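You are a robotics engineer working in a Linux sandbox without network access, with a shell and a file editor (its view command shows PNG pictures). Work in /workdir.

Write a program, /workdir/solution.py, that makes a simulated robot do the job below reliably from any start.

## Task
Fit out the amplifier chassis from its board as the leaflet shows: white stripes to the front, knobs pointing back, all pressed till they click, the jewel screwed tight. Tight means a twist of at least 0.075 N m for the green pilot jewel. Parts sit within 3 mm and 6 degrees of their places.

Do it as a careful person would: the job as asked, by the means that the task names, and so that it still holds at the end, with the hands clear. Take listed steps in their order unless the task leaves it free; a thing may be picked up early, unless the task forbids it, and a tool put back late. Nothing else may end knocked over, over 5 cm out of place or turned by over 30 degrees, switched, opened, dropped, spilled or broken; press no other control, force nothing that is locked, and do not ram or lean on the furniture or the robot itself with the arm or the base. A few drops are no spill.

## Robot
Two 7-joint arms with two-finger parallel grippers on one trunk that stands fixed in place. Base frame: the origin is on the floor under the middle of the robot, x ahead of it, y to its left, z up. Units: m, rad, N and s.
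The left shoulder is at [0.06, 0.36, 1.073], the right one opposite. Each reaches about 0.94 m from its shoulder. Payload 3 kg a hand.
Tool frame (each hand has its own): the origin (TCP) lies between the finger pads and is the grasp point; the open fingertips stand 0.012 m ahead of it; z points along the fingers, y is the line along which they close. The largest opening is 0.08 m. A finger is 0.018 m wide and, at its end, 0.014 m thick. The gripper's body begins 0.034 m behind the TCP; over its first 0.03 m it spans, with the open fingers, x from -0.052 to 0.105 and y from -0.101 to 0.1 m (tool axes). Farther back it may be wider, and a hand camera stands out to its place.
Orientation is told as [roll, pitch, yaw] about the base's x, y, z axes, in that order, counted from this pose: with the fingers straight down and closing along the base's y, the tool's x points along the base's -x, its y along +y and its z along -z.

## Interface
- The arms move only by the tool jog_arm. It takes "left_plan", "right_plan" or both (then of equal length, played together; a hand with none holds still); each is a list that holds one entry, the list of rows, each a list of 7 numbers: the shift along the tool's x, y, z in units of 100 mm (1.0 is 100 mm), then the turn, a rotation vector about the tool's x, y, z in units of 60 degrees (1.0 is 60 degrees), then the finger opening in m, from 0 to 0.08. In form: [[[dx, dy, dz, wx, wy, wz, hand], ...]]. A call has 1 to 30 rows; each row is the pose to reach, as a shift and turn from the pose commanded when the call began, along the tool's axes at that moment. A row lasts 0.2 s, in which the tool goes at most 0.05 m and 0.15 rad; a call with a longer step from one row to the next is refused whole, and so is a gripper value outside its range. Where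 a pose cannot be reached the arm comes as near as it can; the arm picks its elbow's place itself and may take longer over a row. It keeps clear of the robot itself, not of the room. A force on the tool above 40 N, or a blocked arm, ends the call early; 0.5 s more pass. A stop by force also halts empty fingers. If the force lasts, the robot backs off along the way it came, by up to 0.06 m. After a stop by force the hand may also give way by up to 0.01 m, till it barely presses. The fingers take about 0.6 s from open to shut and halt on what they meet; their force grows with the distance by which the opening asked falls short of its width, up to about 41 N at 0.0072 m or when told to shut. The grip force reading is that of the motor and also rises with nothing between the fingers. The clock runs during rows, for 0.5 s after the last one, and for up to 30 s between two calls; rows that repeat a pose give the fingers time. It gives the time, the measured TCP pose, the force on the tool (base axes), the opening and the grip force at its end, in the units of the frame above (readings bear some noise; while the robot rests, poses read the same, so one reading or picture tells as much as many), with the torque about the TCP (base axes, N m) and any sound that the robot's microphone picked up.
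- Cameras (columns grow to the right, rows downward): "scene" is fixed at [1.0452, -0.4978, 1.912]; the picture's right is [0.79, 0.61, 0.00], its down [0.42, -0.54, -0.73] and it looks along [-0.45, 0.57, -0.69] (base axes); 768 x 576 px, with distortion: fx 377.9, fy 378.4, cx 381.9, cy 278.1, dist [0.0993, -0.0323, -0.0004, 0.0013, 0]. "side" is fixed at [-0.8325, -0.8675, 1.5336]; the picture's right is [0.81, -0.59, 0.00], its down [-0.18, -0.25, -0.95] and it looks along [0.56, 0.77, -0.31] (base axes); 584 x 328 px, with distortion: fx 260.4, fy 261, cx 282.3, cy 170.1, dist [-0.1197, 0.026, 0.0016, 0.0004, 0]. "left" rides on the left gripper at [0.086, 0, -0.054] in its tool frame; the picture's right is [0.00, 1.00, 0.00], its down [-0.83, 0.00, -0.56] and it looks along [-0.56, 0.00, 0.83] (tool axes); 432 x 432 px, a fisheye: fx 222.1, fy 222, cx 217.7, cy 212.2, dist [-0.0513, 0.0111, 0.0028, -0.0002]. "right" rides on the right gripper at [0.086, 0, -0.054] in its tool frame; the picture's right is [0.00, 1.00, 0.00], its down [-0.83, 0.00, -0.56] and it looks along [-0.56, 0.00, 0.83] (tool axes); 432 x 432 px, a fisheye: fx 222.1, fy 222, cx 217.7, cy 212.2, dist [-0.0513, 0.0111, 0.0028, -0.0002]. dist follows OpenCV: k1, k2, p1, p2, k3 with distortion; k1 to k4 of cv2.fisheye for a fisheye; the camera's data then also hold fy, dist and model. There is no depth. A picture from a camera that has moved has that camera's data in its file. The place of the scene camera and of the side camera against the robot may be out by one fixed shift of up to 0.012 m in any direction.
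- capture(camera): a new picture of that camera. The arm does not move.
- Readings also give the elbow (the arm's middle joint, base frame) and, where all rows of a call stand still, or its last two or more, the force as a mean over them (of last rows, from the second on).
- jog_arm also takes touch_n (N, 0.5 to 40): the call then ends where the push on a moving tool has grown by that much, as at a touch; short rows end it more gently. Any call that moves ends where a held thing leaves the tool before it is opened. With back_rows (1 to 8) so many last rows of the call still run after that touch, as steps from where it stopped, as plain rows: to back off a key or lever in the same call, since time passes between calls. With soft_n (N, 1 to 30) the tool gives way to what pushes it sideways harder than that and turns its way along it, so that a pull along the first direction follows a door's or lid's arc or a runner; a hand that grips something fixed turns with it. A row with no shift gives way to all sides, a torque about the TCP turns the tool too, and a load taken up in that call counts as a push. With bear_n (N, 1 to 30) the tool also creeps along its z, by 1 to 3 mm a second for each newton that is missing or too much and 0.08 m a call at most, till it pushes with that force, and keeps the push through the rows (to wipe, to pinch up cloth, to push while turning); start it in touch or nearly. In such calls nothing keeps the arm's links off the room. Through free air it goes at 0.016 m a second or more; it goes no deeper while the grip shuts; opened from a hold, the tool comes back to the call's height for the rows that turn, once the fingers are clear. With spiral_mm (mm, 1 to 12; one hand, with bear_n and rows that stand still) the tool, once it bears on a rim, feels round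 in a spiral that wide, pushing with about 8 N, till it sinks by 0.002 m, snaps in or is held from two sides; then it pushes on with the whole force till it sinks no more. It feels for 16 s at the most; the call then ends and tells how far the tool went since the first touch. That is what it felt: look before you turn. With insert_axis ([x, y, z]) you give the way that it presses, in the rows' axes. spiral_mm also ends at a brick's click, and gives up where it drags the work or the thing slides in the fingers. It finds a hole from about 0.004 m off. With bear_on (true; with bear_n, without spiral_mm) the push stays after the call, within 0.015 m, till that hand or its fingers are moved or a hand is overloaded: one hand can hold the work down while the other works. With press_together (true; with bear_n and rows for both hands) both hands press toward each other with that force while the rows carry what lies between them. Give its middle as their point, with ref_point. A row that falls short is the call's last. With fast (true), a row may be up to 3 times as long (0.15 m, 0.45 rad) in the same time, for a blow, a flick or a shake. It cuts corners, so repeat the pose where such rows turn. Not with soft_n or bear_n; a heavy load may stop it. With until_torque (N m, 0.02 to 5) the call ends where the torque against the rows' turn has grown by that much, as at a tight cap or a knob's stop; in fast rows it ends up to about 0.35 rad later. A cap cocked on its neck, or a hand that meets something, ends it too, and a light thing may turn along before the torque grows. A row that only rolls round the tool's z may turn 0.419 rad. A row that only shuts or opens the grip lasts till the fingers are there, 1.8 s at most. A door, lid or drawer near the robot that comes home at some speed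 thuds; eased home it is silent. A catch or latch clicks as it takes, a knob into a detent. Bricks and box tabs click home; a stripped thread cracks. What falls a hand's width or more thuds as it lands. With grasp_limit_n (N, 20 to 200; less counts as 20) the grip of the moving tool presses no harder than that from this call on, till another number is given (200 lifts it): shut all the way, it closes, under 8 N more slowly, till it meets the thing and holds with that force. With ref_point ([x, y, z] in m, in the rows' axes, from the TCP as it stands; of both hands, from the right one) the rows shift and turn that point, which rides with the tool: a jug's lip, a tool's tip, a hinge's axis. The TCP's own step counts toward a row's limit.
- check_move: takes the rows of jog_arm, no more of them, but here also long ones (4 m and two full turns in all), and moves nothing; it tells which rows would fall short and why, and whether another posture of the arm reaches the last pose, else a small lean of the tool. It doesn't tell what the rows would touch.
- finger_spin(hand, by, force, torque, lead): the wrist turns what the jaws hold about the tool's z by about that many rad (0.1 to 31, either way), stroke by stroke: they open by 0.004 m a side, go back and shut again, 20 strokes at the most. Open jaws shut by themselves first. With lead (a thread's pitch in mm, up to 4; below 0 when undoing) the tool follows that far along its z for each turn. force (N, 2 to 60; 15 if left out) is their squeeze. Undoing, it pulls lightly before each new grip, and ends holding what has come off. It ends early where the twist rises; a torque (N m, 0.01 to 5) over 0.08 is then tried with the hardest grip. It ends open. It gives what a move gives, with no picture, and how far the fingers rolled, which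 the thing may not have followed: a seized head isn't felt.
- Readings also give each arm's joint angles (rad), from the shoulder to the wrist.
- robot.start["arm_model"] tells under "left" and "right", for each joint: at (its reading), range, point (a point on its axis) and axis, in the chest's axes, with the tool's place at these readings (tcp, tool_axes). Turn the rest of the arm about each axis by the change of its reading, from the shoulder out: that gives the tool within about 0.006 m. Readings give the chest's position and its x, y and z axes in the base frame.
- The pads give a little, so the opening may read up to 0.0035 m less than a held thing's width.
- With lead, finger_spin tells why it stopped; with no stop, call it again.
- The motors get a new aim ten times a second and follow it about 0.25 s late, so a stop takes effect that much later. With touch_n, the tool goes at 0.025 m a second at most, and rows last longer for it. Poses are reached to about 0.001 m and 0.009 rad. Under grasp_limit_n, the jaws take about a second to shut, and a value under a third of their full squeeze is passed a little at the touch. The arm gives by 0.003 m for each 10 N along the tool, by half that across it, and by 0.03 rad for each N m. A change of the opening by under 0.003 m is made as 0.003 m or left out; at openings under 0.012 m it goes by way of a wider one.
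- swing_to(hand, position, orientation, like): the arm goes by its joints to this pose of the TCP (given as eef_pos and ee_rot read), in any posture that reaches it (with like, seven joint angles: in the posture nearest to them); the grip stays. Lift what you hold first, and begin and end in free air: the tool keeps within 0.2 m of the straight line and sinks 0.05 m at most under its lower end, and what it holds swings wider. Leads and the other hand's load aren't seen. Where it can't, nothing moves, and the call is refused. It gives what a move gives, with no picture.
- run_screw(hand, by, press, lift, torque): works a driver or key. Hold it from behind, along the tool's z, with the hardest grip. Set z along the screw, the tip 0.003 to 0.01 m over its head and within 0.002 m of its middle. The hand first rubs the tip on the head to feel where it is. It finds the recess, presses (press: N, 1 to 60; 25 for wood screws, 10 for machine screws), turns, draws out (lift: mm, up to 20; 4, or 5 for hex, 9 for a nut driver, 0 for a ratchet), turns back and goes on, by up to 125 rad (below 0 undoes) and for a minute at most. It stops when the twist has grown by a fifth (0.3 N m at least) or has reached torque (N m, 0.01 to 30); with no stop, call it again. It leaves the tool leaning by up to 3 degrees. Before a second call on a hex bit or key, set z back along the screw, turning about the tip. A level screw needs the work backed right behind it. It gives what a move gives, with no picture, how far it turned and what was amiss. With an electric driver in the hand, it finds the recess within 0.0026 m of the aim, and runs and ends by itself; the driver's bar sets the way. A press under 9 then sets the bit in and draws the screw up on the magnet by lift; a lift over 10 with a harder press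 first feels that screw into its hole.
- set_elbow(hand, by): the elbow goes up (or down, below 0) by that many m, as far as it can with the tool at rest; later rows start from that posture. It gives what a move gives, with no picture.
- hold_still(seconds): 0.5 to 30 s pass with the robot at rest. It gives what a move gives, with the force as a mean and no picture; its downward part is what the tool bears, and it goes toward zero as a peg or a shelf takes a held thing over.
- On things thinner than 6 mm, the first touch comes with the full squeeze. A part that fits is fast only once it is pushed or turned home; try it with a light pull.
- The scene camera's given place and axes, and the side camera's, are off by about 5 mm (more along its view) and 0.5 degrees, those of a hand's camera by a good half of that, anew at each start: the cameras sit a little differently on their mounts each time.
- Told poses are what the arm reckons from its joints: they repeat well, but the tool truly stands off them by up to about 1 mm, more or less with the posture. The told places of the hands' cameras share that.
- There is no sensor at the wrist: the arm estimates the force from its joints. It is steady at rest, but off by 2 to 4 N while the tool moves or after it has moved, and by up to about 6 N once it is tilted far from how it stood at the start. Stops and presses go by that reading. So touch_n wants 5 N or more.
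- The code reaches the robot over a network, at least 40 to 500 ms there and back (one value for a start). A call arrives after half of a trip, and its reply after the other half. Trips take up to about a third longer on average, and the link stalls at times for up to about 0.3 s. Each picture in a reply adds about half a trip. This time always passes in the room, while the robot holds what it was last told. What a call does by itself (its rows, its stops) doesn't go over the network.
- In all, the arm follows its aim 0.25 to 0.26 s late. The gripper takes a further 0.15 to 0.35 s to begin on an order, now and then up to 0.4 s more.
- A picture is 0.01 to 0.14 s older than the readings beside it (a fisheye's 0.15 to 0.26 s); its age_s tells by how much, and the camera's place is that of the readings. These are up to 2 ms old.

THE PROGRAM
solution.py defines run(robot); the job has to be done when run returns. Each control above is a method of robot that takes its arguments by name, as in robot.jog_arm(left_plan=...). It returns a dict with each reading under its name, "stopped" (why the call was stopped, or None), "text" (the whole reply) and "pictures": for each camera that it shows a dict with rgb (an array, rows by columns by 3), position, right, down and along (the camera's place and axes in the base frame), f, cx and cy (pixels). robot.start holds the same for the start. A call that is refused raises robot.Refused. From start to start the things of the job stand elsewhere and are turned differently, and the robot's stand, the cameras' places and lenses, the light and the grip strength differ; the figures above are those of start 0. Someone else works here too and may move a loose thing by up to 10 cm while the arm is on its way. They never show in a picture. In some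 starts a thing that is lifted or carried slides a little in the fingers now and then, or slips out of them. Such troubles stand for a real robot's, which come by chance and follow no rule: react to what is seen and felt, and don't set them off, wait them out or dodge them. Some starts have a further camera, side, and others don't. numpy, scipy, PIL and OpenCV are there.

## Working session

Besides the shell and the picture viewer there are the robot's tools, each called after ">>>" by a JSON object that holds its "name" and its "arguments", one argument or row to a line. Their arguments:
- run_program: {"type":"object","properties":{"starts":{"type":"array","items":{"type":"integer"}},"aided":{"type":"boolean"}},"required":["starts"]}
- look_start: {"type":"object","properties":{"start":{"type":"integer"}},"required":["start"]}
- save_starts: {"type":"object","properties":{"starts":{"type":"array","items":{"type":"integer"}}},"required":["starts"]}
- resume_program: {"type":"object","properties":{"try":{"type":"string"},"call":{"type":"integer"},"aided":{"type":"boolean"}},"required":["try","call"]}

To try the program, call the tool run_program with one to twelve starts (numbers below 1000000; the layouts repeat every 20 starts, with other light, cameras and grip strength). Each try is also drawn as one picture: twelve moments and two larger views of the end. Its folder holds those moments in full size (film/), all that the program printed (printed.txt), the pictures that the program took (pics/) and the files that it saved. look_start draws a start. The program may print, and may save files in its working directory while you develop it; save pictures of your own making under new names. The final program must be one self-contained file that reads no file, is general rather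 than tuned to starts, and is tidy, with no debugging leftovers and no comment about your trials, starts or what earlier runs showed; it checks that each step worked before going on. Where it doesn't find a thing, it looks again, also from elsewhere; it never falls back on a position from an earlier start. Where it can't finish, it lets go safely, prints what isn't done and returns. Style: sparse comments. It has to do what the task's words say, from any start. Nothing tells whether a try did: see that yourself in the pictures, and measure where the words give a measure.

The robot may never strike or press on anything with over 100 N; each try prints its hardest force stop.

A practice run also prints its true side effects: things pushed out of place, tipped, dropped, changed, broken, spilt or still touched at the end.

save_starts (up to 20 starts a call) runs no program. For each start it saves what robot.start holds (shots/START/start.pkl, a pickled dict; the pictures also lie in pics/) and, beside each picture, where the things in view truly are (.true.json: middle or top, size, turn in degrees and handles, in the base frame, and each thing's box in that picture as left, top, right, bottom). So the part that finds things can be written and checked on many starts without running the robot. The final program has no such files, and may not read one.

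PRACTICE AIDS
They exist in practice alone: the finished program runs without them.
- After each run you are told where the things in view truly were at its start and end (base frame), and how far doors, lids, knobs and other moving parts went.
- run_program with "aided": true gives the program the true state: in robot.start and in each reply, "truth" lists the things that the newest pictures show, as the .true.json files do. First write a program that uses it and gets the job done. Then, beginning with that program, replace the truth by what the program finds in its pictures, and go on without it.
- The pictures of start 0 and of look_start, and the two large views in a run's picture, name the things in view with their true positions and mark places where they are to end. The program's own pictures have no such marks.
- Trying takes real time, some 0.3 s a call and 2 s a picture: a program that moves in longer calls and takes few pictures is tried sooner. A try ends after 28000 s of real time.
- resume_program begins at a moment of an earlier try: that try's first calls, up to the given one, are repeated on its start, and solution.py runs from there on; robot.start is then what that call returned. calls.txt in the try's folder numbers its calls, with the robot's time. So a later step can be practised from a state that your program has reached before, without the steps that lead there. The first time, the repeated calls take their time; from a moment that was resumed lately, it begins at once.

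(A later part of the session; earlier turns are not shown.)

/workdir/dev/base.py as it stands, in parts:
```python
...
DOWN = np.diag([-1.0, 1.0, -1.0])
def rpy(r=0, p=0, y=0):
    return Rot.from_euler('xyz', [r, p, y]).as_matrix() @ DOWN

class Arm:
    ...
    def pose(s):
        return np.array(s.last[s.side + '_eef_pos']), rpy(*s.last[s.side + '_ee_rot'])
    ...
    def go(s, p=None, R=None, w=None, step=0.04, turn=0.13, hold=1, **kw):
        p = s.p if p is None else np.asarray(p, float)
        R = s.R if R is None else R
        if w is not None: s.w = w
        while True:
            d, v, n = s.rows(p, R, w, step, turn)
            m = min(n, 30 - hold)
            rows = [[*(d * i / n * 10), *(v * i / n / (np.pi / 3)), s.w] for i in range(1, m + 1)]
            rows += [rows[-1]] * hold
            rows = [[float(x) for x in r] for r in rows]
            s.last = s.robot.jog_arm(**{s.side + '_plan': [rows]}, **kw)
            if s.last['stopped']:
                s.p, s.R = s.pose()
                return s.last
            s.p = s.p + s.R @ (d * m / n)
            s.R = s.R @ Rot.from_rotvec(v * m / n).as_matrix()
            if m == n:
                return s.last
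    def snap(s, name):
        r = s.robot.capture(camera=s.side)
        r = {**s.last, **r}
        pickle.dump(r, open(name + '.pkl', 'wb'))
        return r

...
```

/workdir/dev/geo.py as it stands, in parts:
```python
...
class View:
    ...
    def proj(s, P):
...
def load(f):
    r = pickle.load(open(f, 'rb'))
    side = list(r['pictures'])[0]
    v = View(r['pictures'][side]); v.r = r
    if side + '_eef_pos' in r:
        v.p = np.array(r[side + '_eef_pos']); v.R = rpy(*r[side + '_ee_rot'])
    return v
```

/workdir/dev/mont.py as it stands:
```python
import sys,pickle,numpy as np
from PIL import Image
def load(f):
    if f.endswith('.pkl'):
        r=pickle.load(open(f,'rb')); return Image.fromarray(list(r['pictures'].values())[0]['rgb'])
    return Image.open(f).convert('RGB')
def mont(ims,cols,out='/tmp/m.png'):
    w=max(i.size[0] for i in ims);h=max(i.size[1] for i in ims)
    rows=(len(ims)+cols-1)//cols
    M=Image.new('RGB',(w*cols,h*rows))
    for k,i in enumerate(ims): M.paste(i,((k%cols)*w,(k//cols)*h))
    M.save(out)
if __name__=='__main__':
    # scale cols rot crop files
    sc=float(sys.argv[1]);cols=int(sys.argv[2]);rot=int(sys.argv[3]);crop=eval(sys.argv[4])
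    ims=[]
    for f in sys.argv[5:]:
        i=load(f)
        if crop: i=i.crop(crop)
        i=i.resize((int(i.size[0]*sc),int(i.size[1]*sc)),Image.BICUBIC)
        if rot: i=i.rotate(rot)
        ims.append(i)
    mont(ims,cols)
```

View /tmp/m.png

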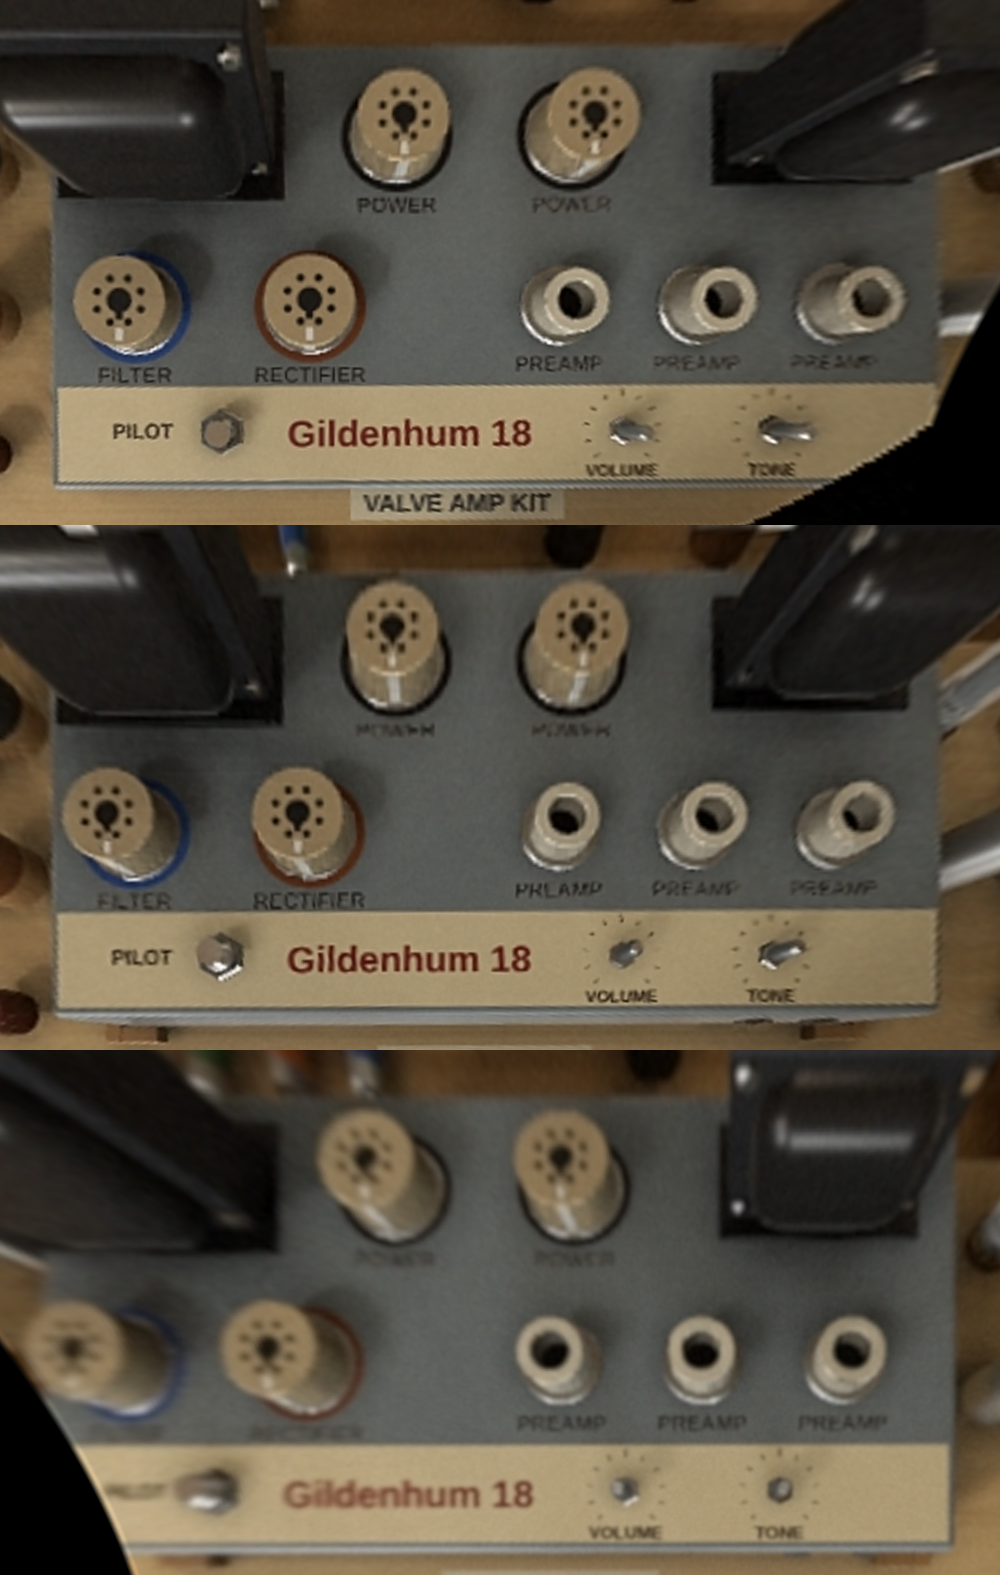

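View /workdir/runs/004_start0/film.png

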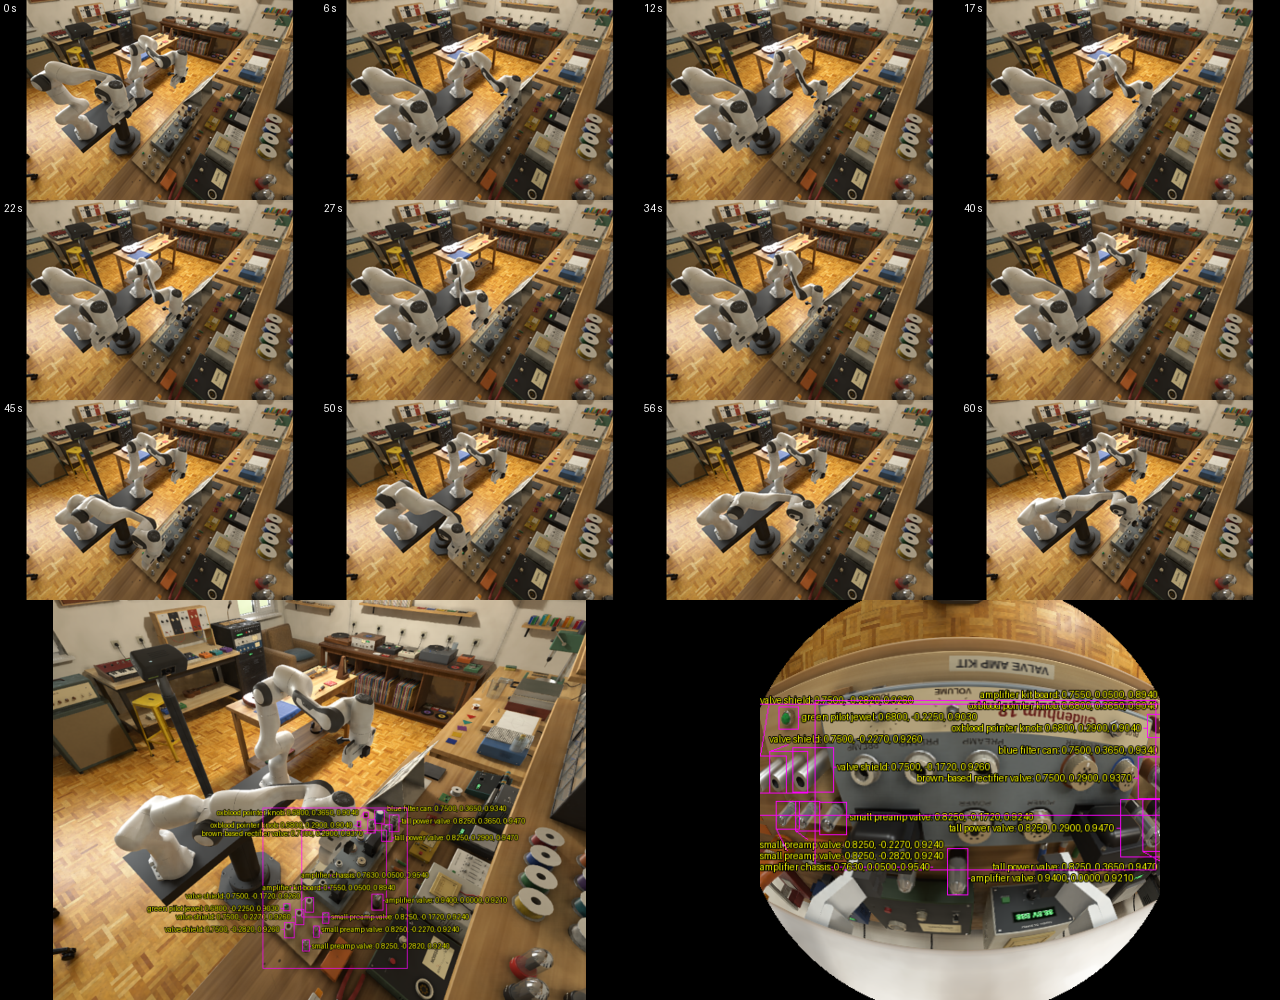

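```bash
cd /workdir; python3 - <<'E'
s=open('dev/base.py').read()
s=s.replace("""            if m == n:
""","""            if np.linalg.norm(s.pose()[0] - s.p) > 0.006:
                print('SHORT', s.p, s.pose()[0], s.last['text'][-300:])
                s.p, s.R = s.pose()
                return s.last
            if m == n:
""")
open('dev/base.py','w').write(s)
E
cat dev/base.py > solution.py; cat >> solution.py <<'E'

def run(robot):
    L = Arm(robot, 'left'); Rr = Arm(robot, 'right')
    Rr.go([0.5, -0.3, 1.2], DOWN)
    L.go([0.5, 0.30, 1.2], rpy(0, -np.radians(56), -np.pi/2))
    L.go([0.5, 0.14, 1.2]); 
    Rr.go([0.5, -0.05, 1.15], DOWN, hold=3); r = L.snap('side'); print(r['right_eef_pos'])
    Rr.go([0.5, -0.03, 1.15], rpy(0,0,np.pi/2), hold=3); r = L.snap('front')
    Rr.go([0.5, -0.03, 1.15], rpy(0,0,np.pi/2), w=0.02, hold=6); r = L.snap('front2')
    Rr.go([0.5, -0.10, 1.2], rpy(0,0,np.pi/2), hold=1);
    Rr.go([0.5, -0.05, 1.2], rpy(0,-np.radians(80),np.pi/2), hold=3); r = L.snap('under')
    Rr.snap('rr')
E
```

```text
(no output)
```

>>> {"name": "run_program", "arguments": {
  "starts": [0]
}}

```text
start 0: the program ran to its end; ended at 26 s after 13 calls; force stops 0; side effects: none; picture: runs/005_start0/film.png
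truly, at the start (base frame, m): blue filter can middle [0.75, 0.365, 0.934], turned -65.0 degrees; brown-based rectifier valve middle [0.75, 0.29, 0.937], turned -120.0 degrees; tall power valve middle [0.825, 0.29, 0.947], turned -75.0 degrees; tall power valve middle [0.825, 0.365, 0.947], turned -110.0 degrees; small preamp valve middle [0.825, -0.172, 0.924], turned -90.0 degrees; small preamp valve middle [0.825, -0.227, 0.924], turned -90.0 degrees; small preamp valve middle [0.825, -0.282, 0.924], turned -90.0 degrees; valve shield middle [0.75, -0.172, 0.926], turned -90.0 degrees; valve shield middle [0.75, -0.227, 0.926], turned -90.0 degrees; valve shield middle [0.75, -0.282, 0.926], turned -90.0 degrees; oxblood pointer knob middle [0.68, 0.29, 0.904], turned -50.0 degrees; oxblood pointer knob middle [0.68, 0.365, 0.904], turned -115.0 degrees; green pilot jewel middle [0.68, -0.225, 0.903], turned -90.0 degrees; amplifier chassis middle [0.763, 0.05, 0.954], turned -90.0 degrees; amplifier kit board middle [0.755, 0.05, 0.894], turned -90.0 degrees; amplifier leaflet middle [0.737, 0.646, 1.013], turned -91.0 degrees
truly, at the end (base frame, m): blue filter can middle [0.75, 0.365, 0.934], turned -65.0 degrees; brown-based rectifier valve middle [0.75, 0.29, 0.937], turned -120.0 degrees; tall power valve middle [0.825, 0.29, 0.947], turned -75.0 degrees; tall power valve middle [0.825, 0.365, 0.947], turned -110.0 degrees; small preamp valve middle [0.825, -0.172, 0.924], turned -90.0 degrees; small preamp valve middle [0.825, -0.227, 0.924], turned -90.0 degrees; small preamp valve middle [0.825, -0.282, 0.924], turned -90.0 degrees; valve shield middle [0.75, -0.172, 0.926], turned -90.0 degrees; valve shield middle [0.75, -0.227, 0.926], turned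 -90.0 degrees; valve shield middle [0.75, -0.282, 0.926], turned -90.0 degrees; oxblood pointer knob middle [0.68, 0.29, 0.904], turned -50.0 degrees; oxblood pointer knob middle [0.68, 0.365, 0.904], turned -115.0 degrees; green pilot jewel middle [0.68, -0.225, 0.903], turned -90.0 degrees; amplifier chassis middle [0.763, 0.05, 0.954], turned -90.0 degrees; amplifier kit board middle [0.755, 0.05, 0.894], turned -90.0 degrees
[0.4998, -0.3, 1.2]
```

```bash
cd /workdir; R=runs/005_start0; python3 dev/mont.py 1.7 2 180 None $R/side.pkl $R/front.pkl $R/front2.pkl $R/under.pkl
```

```text
(no output)
```

View /tmp/m.png

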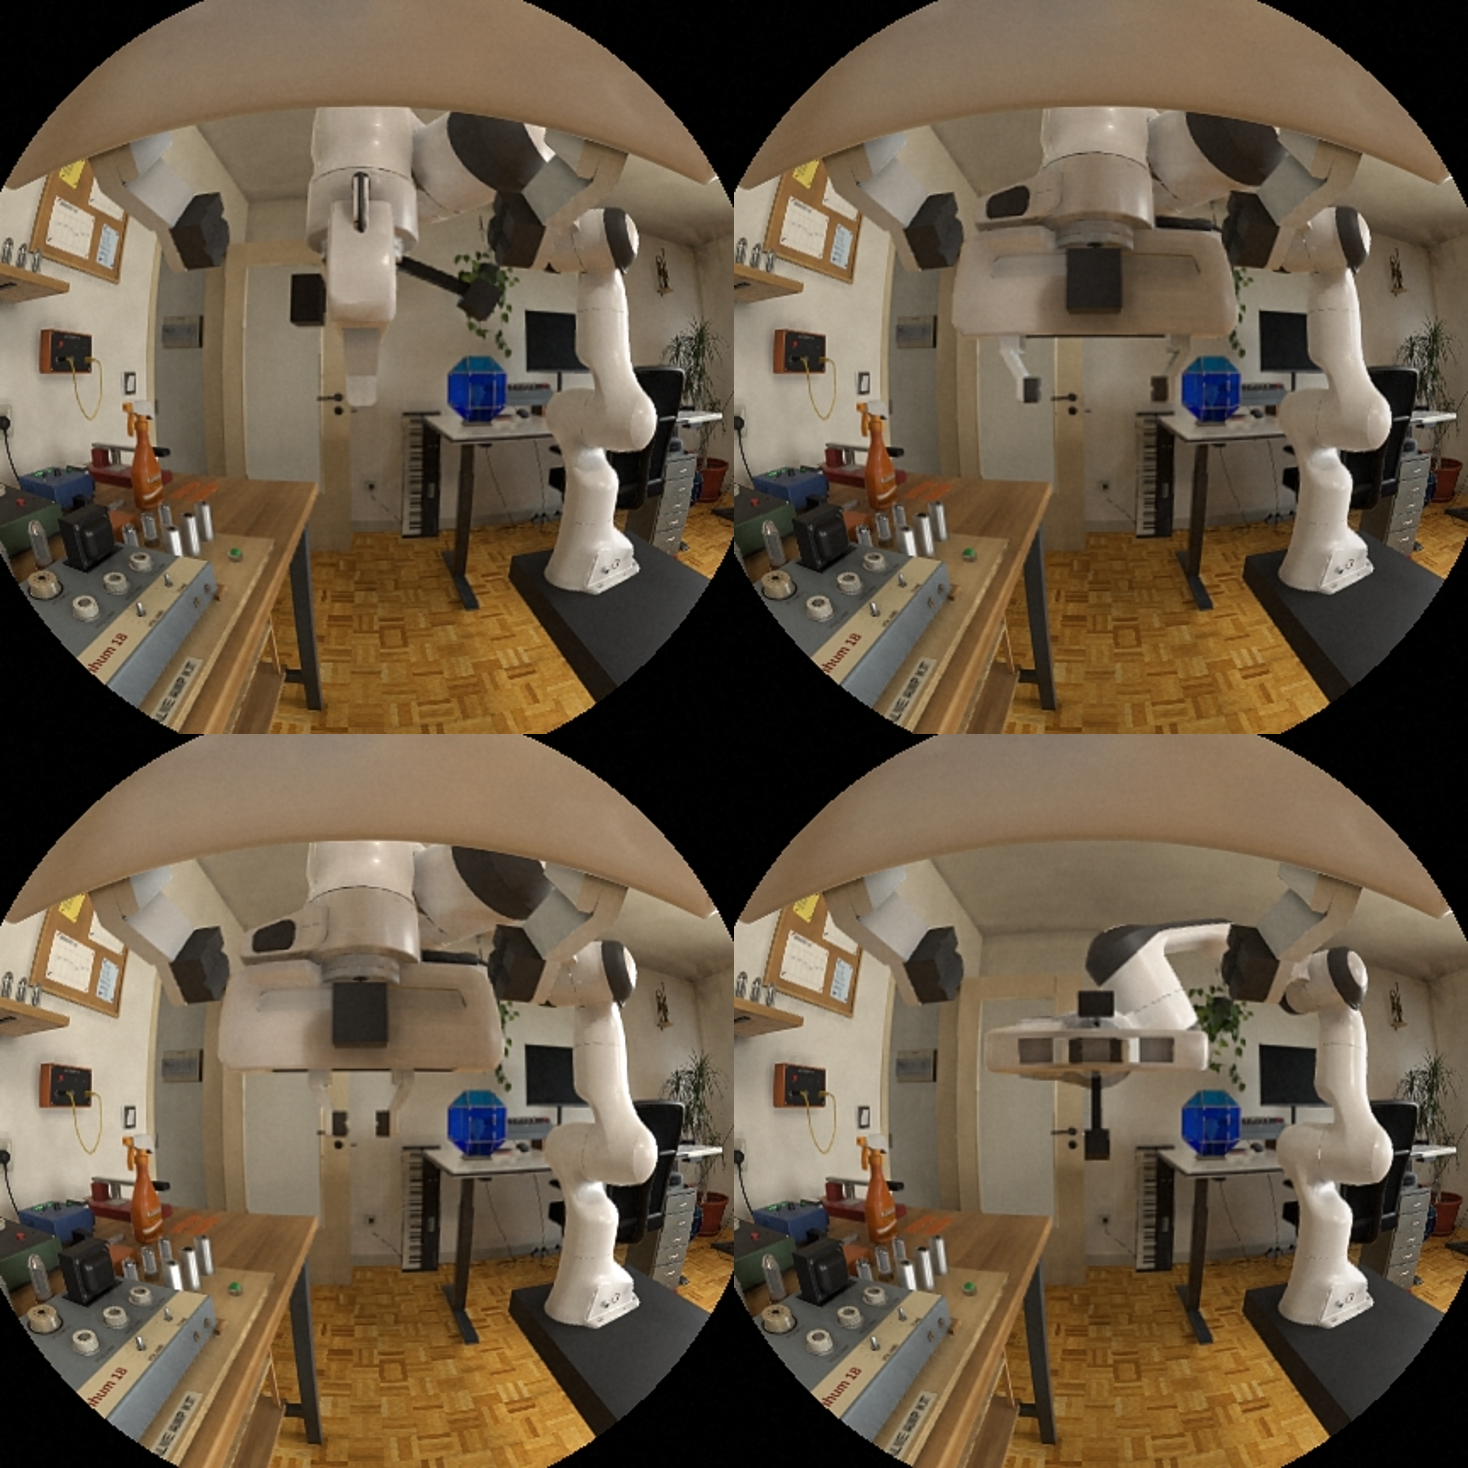

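```bash
cd /workdir; cat > /tmp/t.py <<'E'
import sys; sys.path.insert(0,'dev')
from geo import *
ims=[]
for n,y in [('side',-0.05),('front2',-0.03)]:
    v=load(f'runs/005_start0/{n}.pkl')
    xs=np.arange(0.62,0.38,-0.0004); zs=np.arange(1.30,1.12,-0.0004)
    Z,X=np.meshgrid(zs,xs,indexing='ij')
    uv=v.proj(np.stack([X,np.full_like(X,y),Z],-1)).astype(np.float32)
    im=cv2.remap(v.rgb,uv[...,0],uv[...,1],cv2.INTER_CUBIC)
    im=np.clip(im*1.3,0,255).astype(np.uint8)
    im[::50,::2]=(255,0,0); im[::2,::50]=(255,0,0); im[375]=(0,255,0); im[:,300]=(0,255,0)
    ims.append(im)
Image.fromarray(np.hstack(ims)).save('/tmp/m.png')
E
python3 /tmp/t.py
```

```text
(no output)
```

View /tmp/m.png

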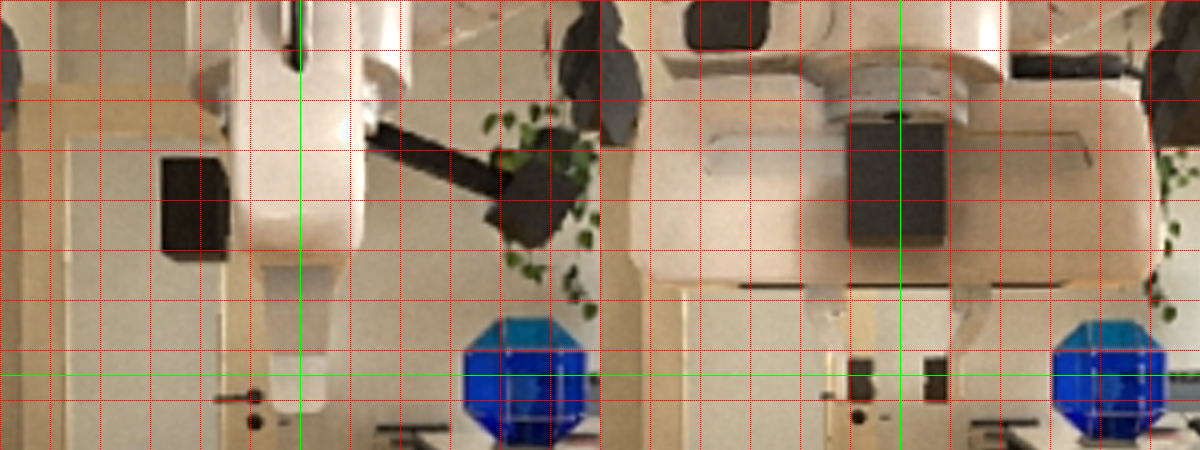

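```bash
cd /workdir; cat >> dev/base.py <<'E'

STD = ('time', 'left_', 'right_', 'chest', 'left joints', 'right joints')
def log(a, tag, r=None):
    r = r or a.last; s = a.side
    extra = [l for l in r['text'].split('\n') if not l.startswith(STD)]
    print(f"{tag}: t={r['time']} p={r[s+'_eef_pos']} r={r[s+'_ee_rot']} F={r[s+'_wrist_force']} T={r[s+'_torque']} w={r[s+'_width']} g={r[s+'_grip_force']}", *extra)
def tool(yaw=0, tilt=0):
    return rpy(0, -np.radians(tilt), np.radians(yaw))
def sync(a, r):
    a.last = r; a.p, a.R = a.pose()
def still(a, n=3, **kw):
    r = a.robot.jog_arm(**{a.side + '_plan': [[[0, 0, 0, 0, 0, 0, a.w]] * n]}, **kw)
    sync(a, r); return r
def truth(a, word):
    r = a.snap('t%d' % int(a.last['time']))
    for t in r['truth']:
        if word in t['name']: print('   TRUE', {k: v for k, v in t.items() if k not in ('box', 'size')})
E
cat dev/base.py > solution.py; cat >> solution.py <<'E'

def run(robot):
    L = Arm(robot, 'left'); R = Arm(robot, 'right')
    L.go([0.6, 0.35, 1.15], DOWN)
    R.go([0.68, -0.225, 1.0], tool(15, 0), w=0.045)
    R.go([0.68, -0.225, 0.909], step=0.015, hold=2); log(R, 'down')
    R.go(w=0.0, hold=5); log(R, 'grip'); truth(R, 'jewel')
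    R.go([0.68, -0.225, 1.0]); log(R, 'up'); truth(R, 'jewel')
    R.go([0.70, 0.055, 0.99], tool(15, 0)); log(R, 'over')
    R.go([0.70, 0.055, 0.965], hold=2); log(R, 'over')
    R.go([0.70, 0.055, 0.955], step=0.002, touch_n=6); log(R, 'touch'); truth(R, 'jewel')
    R.go(w=0.045, hold=4); log(R, 'open')
    R.go([0.70, 0.055, 1.0]); truth(R, 'jewel')
    R.go([0.6, -0.3, 1.1], DOWN)
    L.go([0.70, 0.055, 1.0], DOWN, w=0.045)
    L.go([0.70, 0.055, 0.959], step=0.015, hold=2); log(L, 'down')
    L.go(w=0.0, hold=5); log(L, 'grip'); truth(L, 'jewel')
    L.go([0.70, 0.055, 0.99]); 
    L.go([0.70, 0.16, 0.98], hold=2); log(L, 'over'); truth(L, 'jewel')
    L.go([0.70, 0.16, 0.955], step=0.002, touch_n=6); log(L, 'touch'); truth(L, 'jewel')
    still(L, 3, bear_n=8, spiral_mm=3); log(L, 'spiral'); truth(L, 'jewel')
    for i in range(3):
        sync(L, robot.finger_spin(hand='left', by=12, force=15, torque=0.1, lead=1.0)); log(L, 'spin'); truth(L, 'jewel')
E
```

```text
(no output)
```

>>> {"name": "run_program", "arguments": {
  "starts": [0],
  "aided": true
}}

```text
start 0: the program ran to its end; ended at 141 s after 32 calls; force stops 0; side effects: none; picture: runs/006_start0/film.png
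truly, at the start (base frame, m): blue filter can middle [0.75, 0.365, 0.934], turned -65.0 degrees; brown-based rectifier valve middle [0.75, 0.29, 0.937], turned -120.0 degrees; tall power valve middle [0.825, 0.29, 0.947], turned -75.0 degrees; tall power valve middle [0.825, 0.365, 0.947], turned -110.0 degrees; small preamp valve middle [0.825, -0.172, 0.924], turned -90.0 degrees; small preamp valve middle [0.825, -0.227, 0.924], turned -90.0 degrees; small preamp valve middle [0.825, -0.282, 0.924], turned -90.0 degrees; valve shield middle [0.75, -0.172, 0.926], turned -90.0 degrees; valve shield middle [0.75, -0.227, 0.926], turned -90.0 degrees; valve shield middle [0.75, -0.282, 0.926], turned -90.0 degrees; oxblood pointer knob middle [0.68, 0.29, 0.904], turned -50.0 degrees; oxblood pointer knob middle [0.68, 0.365, 0.904], turned -115.0 degrees; green pilot jewel middle [0.68, -0.225, 0.903], turned -90.0 degrees; amplifier chassis middle [0.763, 0.05, 0.954], turned -90.0 degrees; amplifier kit board middle [0.755, 0.05, 0.894], turned -90.0 degrees; amplifier leaflet middle [0.737, 0.646, 1.013], turned -91.0 degrees
truly, at the end (base frame, m): blue filter can middle [0.751, 0.365, 0.934], turned -65.0 degrees; brown-based rectifier valve middle [0.751, 0.29, 0.937], turned -120.0 degrees; tall power valve middle [0.826, 0.29, 0.947], turned -75.0 degrees; tall power valve middle [0.826, 0.365, 0.947], turned -110.0 degrees; small preamp valve middle [0.825, -0.172, 0.924], turned -90.0 degrees; small preamp valve middle [0.825, -0.227, 0.924], turned -90.0 degrees; small preamp valve middle [0.825, -0.282, 0.924], turned -90.0 degrees; valve shield middle [0.75, -0.172, 0.926], turned -90.0 degrees; valve shield middle [0.75, -0.227, 0.926], turned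 -90.0 degrees; valve shield middle [0.75, -0.282, 0.926], turned -90.0 degrees; oxblood pointer knob middle [0.681, 0.29, 0.904], turned -50.0 degrees; green pilot jewel middle [0.698, 0.16, 0.956], turned 97.0 degrees; amplifier chassis middle [0.763, 0.05, 0.954], turned -90.0 degrees; amplifier kit board middle [0.755, 0.05, 0.894], turned -90.0 degrees; rechargeable cell middle [0.935, 0.15, 0.887], turned -172.0 degrees; rechargeable cell middle [0.935, 0.19, 0.887], turned -176.0 degrees
truly, parts that move: flux cleaner spray trigger turns from 0 (shut) to 20 (open) degrees: -0 at the start, -0 to -0 on the way, -0 at the end
TRUE {'name': 'green pilot jewel', 'centre': [0.7, 0.055, 0.951], 'yaw': -90.0, 'tilt': 0, 'foot_top_z': [0.943, 0.96]}
down: t=32.3 p=[0.7003, 0.0553, 0.9587] r=[0.0, 0.0, 0.0] F=[0.4, -0.2, -0.4] T=[0.24, 0.07, 0.14] w=0.045 g=0.1
grip: t=35.0 p=[0.7004, 0.0553, 0.9588] r=[0.0, 0.0, 0.0] F=[0.3, -0.4, -0.4] T=[0.22, 0.04, 0.14] w=0.02 g=41.2
   TRUE {'name': 'green pilot jewel', 'centre': [0.7, 0.055, 0.951], 'yaw': -90.0, 'tilt': 0, 'foot_top_z': [0.943, 0.96]}
over: t=38.9 p=[0.6999, 0.1603, 0.9797] r=[0.0, 0.0, 0.0] F=[0.5, -0.7, 0.4] T=[0.37, -0.03, 0.24] w=0.02 g=41.5
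   TRUE {'name': 'green pilot jewel', 'centre': [0.7, 0.16, 0.972], 'yaw': -90.0, 'tilt': 0, 'foot_top_z': [0.964, 0.981]}
touch: t=42.3 p=[0.6998, 0.1601, 0.9688] r=[0.0, 0.0, 0.0] F=[-0.1, 0.7, 0.3] T=[0.12, 0.07, 0.04] w=0.02 g=41.1 stopped in row 9 (left hand): the force on the tool changed by as much as was asked; the commanded pose now lies on the row's line, as far along as the tool got
   TRUE {'name': 'green pilot jewel', 'centre': [0.7, 0.16, 0.961], 'yaw': -90.0, 'tilt': 0, 'foot_top_z': [0.953, 0.97]}
spiral: t=51.1 p=[0.6969, 0.1601, 0.9651] r=[-0.006, -0.009, 0.002] F=[1.4, -0.7, -0.1] T=[0.24, -0.01, 0.1] w=0.02 g=40.9 the left tool went since the first touch: [-0.0033, 0.0, -0.0038] stopped in row 3 (left hand): it sank and bears again, or is held from two sides; the commanded pose is now the measured one
   TRUE {'name': 'green pilot jewel', 'centre': [0.697, 0.16, 0.958], 'yaw': -91.0, 'tilt': 0, 'foot_top_z': [0.949, 0.966]}
spin: t=114.4 p=[0.6967, 0.1612, 0.9662] r=[-0.009, -0.018, -0.878] F=[0.0, 0.8, -0.2] T=[0.04, 0.06, 0.15] w=0.0327 g=0.2 fingers rolled: 8.988 strokes: 8
   TRUE {'name': 'green pilot jewel', 'centre': [0.698, 0.16, 0.956], 'yaw': 103.0, 'tilt': 0, 'foot_top_z': [0.948, 0.965]}
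spin: t=127.5 p=[0.6972, 0.1612, 0.9669] r=[-0.002, -0.022, -0.942] F=[0.0, 1.2, -0.5] T=[0.17, 0.04, 0.19] w=0.0317 g=0.0 fingers rolled: 0.035 strokes: 2 stopped: the twist at the wrist rose to the torque asked for
   TRUE {'name': 'green pilot jewel', 'centre': [0.698, 0.16, 0.956], 'yaw': 99.0, 'tilt': 0, 'foot_top_z': [0.948, 0.965]}
spin: t=140.5 p=[0.6973, 0.161, 0.9674] r=[0.016, -0.03, -0.987] F=[0.9, -0.9, -0.4] T=[0.11, 0.18, 0.3] w=0.0317 g=0.1 fingers rolled: 0.035 strokes: 2 stopped: the twist at the wrist rose to the torque asked for
   TRUE {'name': 'green pilot jewel', 'centre': [0.698, 0.16, 0.956], 'yaw': 97.0, 'tilt': 0, 'foot_top_z': [0.948, 0.965]}
```

```bash
cd /workdir; cat $(ls -d runs/* | tail -1)/printed.txt
```

```text
down: t=6.8 p=[0.6796, -0.2247, 0.9088] r=[0.0, 0.0, 0.26] F=[0.5, 0.6, 0.6] T=[-0.19, 0.12, 0.04] w=0.045 g=0.1
grip: t=9.5 p=[0.6796, -0.2247, 0.9089] r=[-0.002, 0.0, 0.26] F=[0.5, 0.7, 0.8] T=[-0.17, 0.13, 0.04] w=0.0196 g=41.4
   TRUE {'name': 'green pilot jewel', 'centre': [0.68, -0.225, 0.904], 'yaw': -90.0, 'tilt': 0, 'foot_top_z': [0.895, 0.912]}
up: t=11.8 p=[0.68, -0.2242, 1.0003] r=[-0.002, -0.002, 0.26] F=[0.4, 0.0, -0.3] T=[0.05, 0.15, 0.06] w=0.0196 g=41.2
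   TRUE {'name': 'green pilot jewel', 'centre': [0.68, -0.224, 0.995], 'yaw': -90.0, 'tilt': 0, 'foot_top_z': [0.986, 1.003]}
over: t=15.2 p=[0.6998, 0.0555, 0.9894] r=[0.0, 0.0, 0.26] F=[0.0, 0.8, 0.2] T=[-0.05, -0.01, 0.13] w=0.0196 g=40.8
over: t=16.7 p=[0.6996, 0.0556, 0.9649] r=[0.0, 0.0, 0.26] F=[1.1, 0.2, 0.7] T=[0.01, 0.21, 0.01] w=0.0196 g=40.8
touch: t=19.0 p=[0.7001, 0.055, 0.9569] r=[0.0, -0.002, 0.26] F=[0.1, 0.9, 4.7] T=[-0.12, 0.18, 0.14] w=0.0196 g=40.5
   TRUE {'name': 'green pilot jewel', 'centre': [0.7, 0.055, 0.951], 'yaw': -90.0, 'tilt': 0, 'foot_top_z': [0.943, 0.96]}
open: t=21.9 p=[0.7002, 0.0552, 0.9557] r=[0.0, -0.002, 0.26] F=[1.0, 1.3, 2.7] T=[-0.09, 0.18, 0.08] w=0.0445 g=0.0
   TRUE {'name': 'green pilot jewel', 'centre': [0.7, 0.055, 0.951], 'yaw': -90.0, 'tilt': 0, 'foot_top_z': [0.943, 0.96]}
down: t=32.3 p=[0.7003, 0.0553, 0.9587] r=[0.0, 0.0, 0.0] F=[0.4, -0.2, -0.4] T=[0.24, 0.07, 0.14] w=0.045 g=0.1
grip: t=35.0 p=[0.7004, 0.0553, 0.9588] r=[0.0, 0.0, 0.0] F=[0.3, -0.4, -0.4] T=[0.22, 0.04, 0.14] w=0.02 g=41.2
   TRUE {'name': 'green pilot jewel', 'centre': [0.7, 0.055, 0.951], 'yaw': -90.0, 'tilt': 0, 'foot_top_z': [0.943, 0.96]}
over: t=38.9 p=[0.6999, 0.1603, 0.9797] r=[0.0, 0.0, 0.0] F=[0.5, -0.7, 0.4] T=[0.37, -0.03, 0.24] w=0.02 g=41.5
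   TRUE {'name': 'green pilot jewel', 'centre': [0.7, 0.16, 0.972], 'yaw': -90.0, 'tilt': 0, 'foot_top_z': [0.964, 0.981]}
touch: t=42.3 p=[0.6998, 0.1601, 0.9688] r=[0.0, 0.0, 0.0] F=[-0.1, 0.7, 0.3] T=[0.12, 0.07, 0.04] w=0.02 g=41.1 stopped in row 9 (left hand): the force on the tool changed by as much as was asked; the commanded pose now lies on the row's line, as far along as the tool got
   TRUE {'name': 'green pilot jewel', 'centre': [0.7, 0.16, 0.961], 'yaw': -90.0, 'tilt': 0, 'foot_top_z': [0.953, 0.97]}
spiral: t=51.1 p=[0.6969, 0.1601, 0.9651] r=[-0.006, -0.009, 0.002] F=[1.4, -0.7, -0.1] T=[0.24, -0.01, 0.1] w=0.02 g=40.9 the left tool went since the first touch: [-0.0033, 0.0, -0.0038] stopped in row 3 (left hand): it sank and bears again, or is held from two sides; the commanded pose is now the measured one
   TRUE {'name': 'green pilot jewel', 'centre': [0.697, 0.16, 0.958], 'yaw': -91.0, 'tilt': 0, 'foot_top_z': [0.949, 0.966]}
spin: t=114.4 p=[0.6967, 0.1612, 0.9662] r=[-0.009, -0.018, -0.878] F=[0.0, 0.8, -0.2] T=[0.04, 0.06, 0.15] w=0.0327 g=0.2 fingers rolled: 8.988 strokes: 8
   TRUE {'name': 'green pilot jewel', 'centre': [0.698, 0.16, 0.956], 'yaw': 103.0, 'tilt': 0, 'foot_top_z': [0.948, 0.965]}
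spin: t=127.5 p=[0.6972, 0.1612, 0.9669] r=[-0.002, -0.022, -0.942] F=[0.0, 1.2, -0.5] T=[0.17, 0.04, 0.19] w=0.0317 g=0.0 fingers rolled: 0.035 strokes: 2 stopped: the twist at the wrist rose to the torque asked for
   TRUE {'name': 'green pilot jewel', 'centre': [0.698, 0.16, 0.956], 'yaw': 99.0, 'tilt': 0, 'foot_top_z': [0.948, 0.965]}
spin: t=140.5 p=[0.6973, 0.161, 0.9674] r=[0.016, -0.03, -0.987] F=[0.9, -0.9, -0.4] T=[0.11, 0.18, 0.3] w=0.0317 g=0.1 fingers rolled: 0.035 strokes: 2 stopped: the twist at the wrist rose to the torque asked for
   TRUE {'name': 'green pilot jewel', 'centre': [0.698, 0.16, 0.956], 'yaw': 97.0, 'tilt': 0, 'foot_top_z': [0.948, 0.965]}
```

```bash
cd /workdir; tail -8 runs/006_start0/calls.txt; cat dev/base.py > solution.py; cat >> solution.py <<'E'

def run(robot):
    L = Arm(robot, 'left'); R = Arm(robot, 'right')
    for tq in (0.075, 0.1, 0.12, 0.15, 0.2, 0.25, 0.3, 0.4, 0.6):
        sync(L, robot.finger_spin(hand='left', by=2, force=15, torque=tq, lead=0.75)); log(L, f'spin {tq}'); truth(L, 'jewel')
E
```

```text
25 51.1 s jog_arm
26 51.5 s capture
27 114.4 s finger_spin
28 114.9 s capture
29 127.5 s finger_spin
30 128.0 s capture
31 140.5 s finger_spin
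32 140.9 s capture
```

>>> {"name": "resume_program", "arguments": {
  "try": "006_start0",
  "call": 27,
  "aided": true
}}

```text
start 0: the program ran to its end; ended at 189 s after 18 calls; force stops 0; side effects: va jewel is still touched; picture: runs/007_start0/film.png
truly, at the start (base frame, m): blue filter can middle [0.75, 0.365, 0.934], turned -65.0 degrees; brown-based rectifier valve middle [0.75, 0.29, 0.937], turned -120.0 degrees; tall power valve middle [0.825, 0.29, 0.947], turned -75.0 degrees; tall power valve middle [0.825, 0.365, 0.947], turned -110.0 degrees; small preamp valve middle [0.825, -0.172, 0.924], turned -90.0 degrees; small preamp valve middle [0.825, -0.227, 0.924], turned -90.0 degrees; small preamp valve middle [0.825, -0.282, 0.924], turned -90.0 degrees; valve shield middle [0.75, -0.172, 0.926], turned -90.0 degrees; valve shield middle [0.75, -0.227, 0.926], turned -90.0 degrees; valve shield middle [0.75, -0.282, 0.926], turned -90.0 degrees; oxblood pointer knob middle [0.68, 0.29, 0.904], turned -50.0 degrees; oxblood pointer knob middle [0.68, 0.365, 0.904], turned -115.0 degrees; green pilot jewel middle [0.68, -0.225, 0.903], turned -90.0 degrees; amplifier chassis middle [0.763, 0.05, 0.954], turned -90.0 degrees; amplifier kit board middle [0.755, 0.05, 0.894], turned -90.0 degrees; amplifier leaflet middle [0.737, 0.646, 1.013], turned -91.0 degrees
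truly, at the end (base frame, m): blue filter can middle [0.751, 0.365, 0.934], turned -65.0 degrees; brown-based rectifier valve middle [0.751, 0.29, 0.937], turned -120.0 degrees; tall power valve middle [0.826, 0.29, 0.947], turned -75.0 degrees; tall power valve middle [0.826, 0.365, 0.947], turned -110.0 degrees; small preamp valve middle [0.825, -0.172, 0.924], turned -90.0 degrees; small preamp valve middle [0.825, -0.227, 0.924], turned -90.0 degrees; small preamp valve middle [0.825, -0.282, 0.924], turned -90.0 degrees; valve shield middle [0.75, -0.172, 0.926], turned -90.0 degrees; valve shield middle [0.75, -0.227, 0.926], turned -90.0 degrees; valve shield middle [0.75, -0.282, 0.926], turned -90.0 degrees; oxblood pointer knob middle [0.681, 0.29, 0.904], turned -50.0 degrees; oxblood pointer knob middle [0.681, 0.365, 0.904], turned -115.0 degrees; green pilot jewel middle [0.698, 0.16, 0.956], turned -31.0 degrees; amplifier chassis middle [0.764, 0.05, 0.954], turned -90.0 degrees; amplifier kit board middle [0.755, 0.05, 0.894], turned -90.0 degrees; rechargeable cell middle [0.935, 0.15, 0.887], turned -172.0 degrees
truly, parts that move: flux cleaner spray trigger turns from 0 (shut) to 20 (open) degrees: -0 at the start, -0 to -0 on the way, -0 at the end
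[-0.01, 0.05, 0.15] w=0.0317 g=0.1 fingers rolled: 0.017 strokes: 2 stopped: the twist at the wrist rose to the torque asked for
   TRUE {'name': 'green pilot jewel', 'centre': [0.698, 0.16, 0.956], 'yaw': 97.0, 'tilt': 0, 'foot_top_z': [0.948, 0.965]}
spin 0.12: t=152.7 p=[0.6972, 0.1616, 0.9678] r=[0.017, -0.03, -1.023] F=[-0.2, 0.0, 0.4] T=[0.15, 0.08, 0.25] w=0.0315 g=0.1 fingers rolled: 0.017 strokes: 2 stopped: the twist at the wrist rose to the torque asked for
   TRUE {'name': 'green pilot jewel', 'centre': [0.698, 0.16, 0.956], 'yaw': 93.0, 'tilt': 0, 'foot_top_z': [0.948, 0.965]}
spin 0.15: t=165.4 p=[0.6968, 0.1612, 0.9686] r=[0.026, -0.037, -1.082] F=[0.6, 0.7, -0.5] T=[0.2, 0.05, 0.14] w=0.0317 g=0.2 fingers rolled: 0.017 strokes: 2 stopped: the twist at the wrist rose to the torque asked for
   TRUE {'name': 'green pilot jewel', 'centre': [0.698, 0.16, 0.956], 'yaw': 87.0, 'tilt': 0, 'foot_top_z': [0.948, 0.965]}
spin 0.2: t=175.0 p=[0.6996, 0.1613, 0.9704] r=[0.017, 0.044, -3.082] F=[0.4, 0.5, 0.2] T=[-0.04, 0.19, -0.05] w=0.0317 g=0.1 fingers rolled: 2.007 strokes: 2
   TRUE {'name': 'green pilot jewel', 'centre': [0.698, 0.16, 0.956], 'yaw': -29.0, 'tilt': 0, 'foot_top_z': [0.947, 0.964]}
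spin 0.25: t=178.5 p=[0.7, 0.1612, 0.9767] r=[0.024, 0.045, -3.081] F=[0.1, 0.6, 2.2] T=[0.16, 0.21, 0.1] w=0.0 g=16.5 fingers rolled: 0.0 strokes: 0 stopped: the grip shut on nothing
   TRUE {'name': 'green pilot jewel', 'centre': [0.698, 0.16, 0.956], 'yaw': -31.0, 'tilt': 0, 'foot_top_z': [0.947, 0.964]}
spin 0.3: t=181.5 p=[0.6991, 0.1607, 0.9768] r=[0.024, 0.047, -3.082] F=[1.1, 0.1, 0.3] T=[0.21, 0.2, 0.14] w=0.0 g=16.5 fingers rolled: 0.0 strokes: 0 stopped: the jaws are shut, and hold nothing
   TRUE {'name': 'green pilot jewel', 'centre': [0.698, 0.16, 0.956], 'yaw': -31.0, 'tilt': 0, 'foot_top_z': [0.947, 0.964]}
spin 0.4: t=184.6 p=[0.6992, 0.1607, 0.9768] r=[0.024, 0.047, -3.082] F=[1.2, 0.1, 0.3] T=[0.21, 0.2, 0.15] w=0.0 g=16.9 fingers rolled: 0.0 strokes: 0 stopped: the jaws are shut, and hold nothing
   TRUE {'name': 'green pilot jewel', 'centre': [0.698, 0.16, 0.956], 'yaw': -31.0, 'tilt': 0, 'foot_top_z': [0.947, 0.964]}
spin 0.6: t=187.7 p=[0.6992, 0.1607, 0.9768] r=[0.024, 0.047, -3.082] F=[1.2, 0.1, 0.3] T=[0.2, 0.21, 0.13] w=0.0 g=16.8 fingers rolled: 0.0 strokes: 0 stopped: the jaws are shut, and hold nothing
   TRUE {'name': 'green pilot jewel', 'centre': [0.698, 0.16, 0.956], 'yaw': -31.0, 'tilt': 0, 'foot_top_z': [0.947, 0.964]}
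```

```bash
cd /workdir; head -3 runs/007_start0/printed.txt; cat >> dev/base.py <<'E'

def vaxis(a):
    return [float(x) for x in a.R.T @ [0, 0, -1.0]]
def pick(a, xy, z, R, w, word, top=1.06):
    a.go([*xy, top], R, w=w)
    a.go([*xy, z], step=0.015, hold=2); log(a, 'down')
    a.go(w=0.0, hold=4); log(a, 'grip')
    a.go([*xy, z + 0.02], step=0.005); log(a, 'lift')
    a.go([*xy, top]); 
def put(a, xy, z, R, w, word, top=1.06, f=25):
    a.go([*xy, top], R)
    a.go([*xy, z + 0.004], step=0.015, hold=2); log(a, 'over'); truth(a, word)
    a.go([*xy, z - 0.016], step=0.002, touch_n=6); log(a, 'touch'); truth(a, word)
    still(a, 3, bear_n=f, spiral_mm=4, insert_axis=vaxis(a)); log(a, 'spiral'); truth(a, word)
    a.go(w=w, hold=4); log(a, 'open')
    a.go([*a.p[:2], top], step=0.02); truth(a, word)
E
cat dev/base.py > solution.py; cat >> solution.py <<'E'

def run(robot):
    L = Arm(robot, 'left'); R = Arm(robot, 'right')
    L.go(L.p + [0, 0, 0.04], w=0.04)
    pick(L, (0.6805, 0.29), 0.911, tool(15, 0), 0.04, 'knob', 1.0)
    put(L, (0.698, 0.0), 0.975, tool(-25, 0), 0.04, 'knob', 1.0)
    pick(L, (0.6805, 0.365), 0.911, tool(-15, 0), 0.04, 'knob', 1.0)
    put(L, (0.698, -0.06), 0.975, tool(10, 0), 0.04, 'knob', 1.0)
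E
```

```text
spin 0.075: t=126.9 p=[0.6968, 0.1617, 0.9669] r=[0.0, -0.021, -0.963] F=[0.5, -0.5, -0.5] T=[0.12, 0.1, 0.18] w=0.0317 g=0.2 fingers rolled: 0.052 strokes: 2 stopped: the twist at the wrist rose to the torque asked for
   TRUE {'name': 'green pilot jewel', 'centre': [0.698, 0.16, 0.956], 'yaw': 98.0, 'tilt': 0, 'foot_top_z': [0.948, 0.965]}
spin 0.1: t=139.9 p=[0.6972, 0.1613, 0.9675] r=[0.003, -0.023, -0.974] F=[0.8, 0.5, 0.4] T=[-0.01, 0.05, 0.15] w=0.0317 g=0.1 fingers rolled: 0.017 strokes: 2 stopped: the twist at the wrist rose to the torque asked for
```

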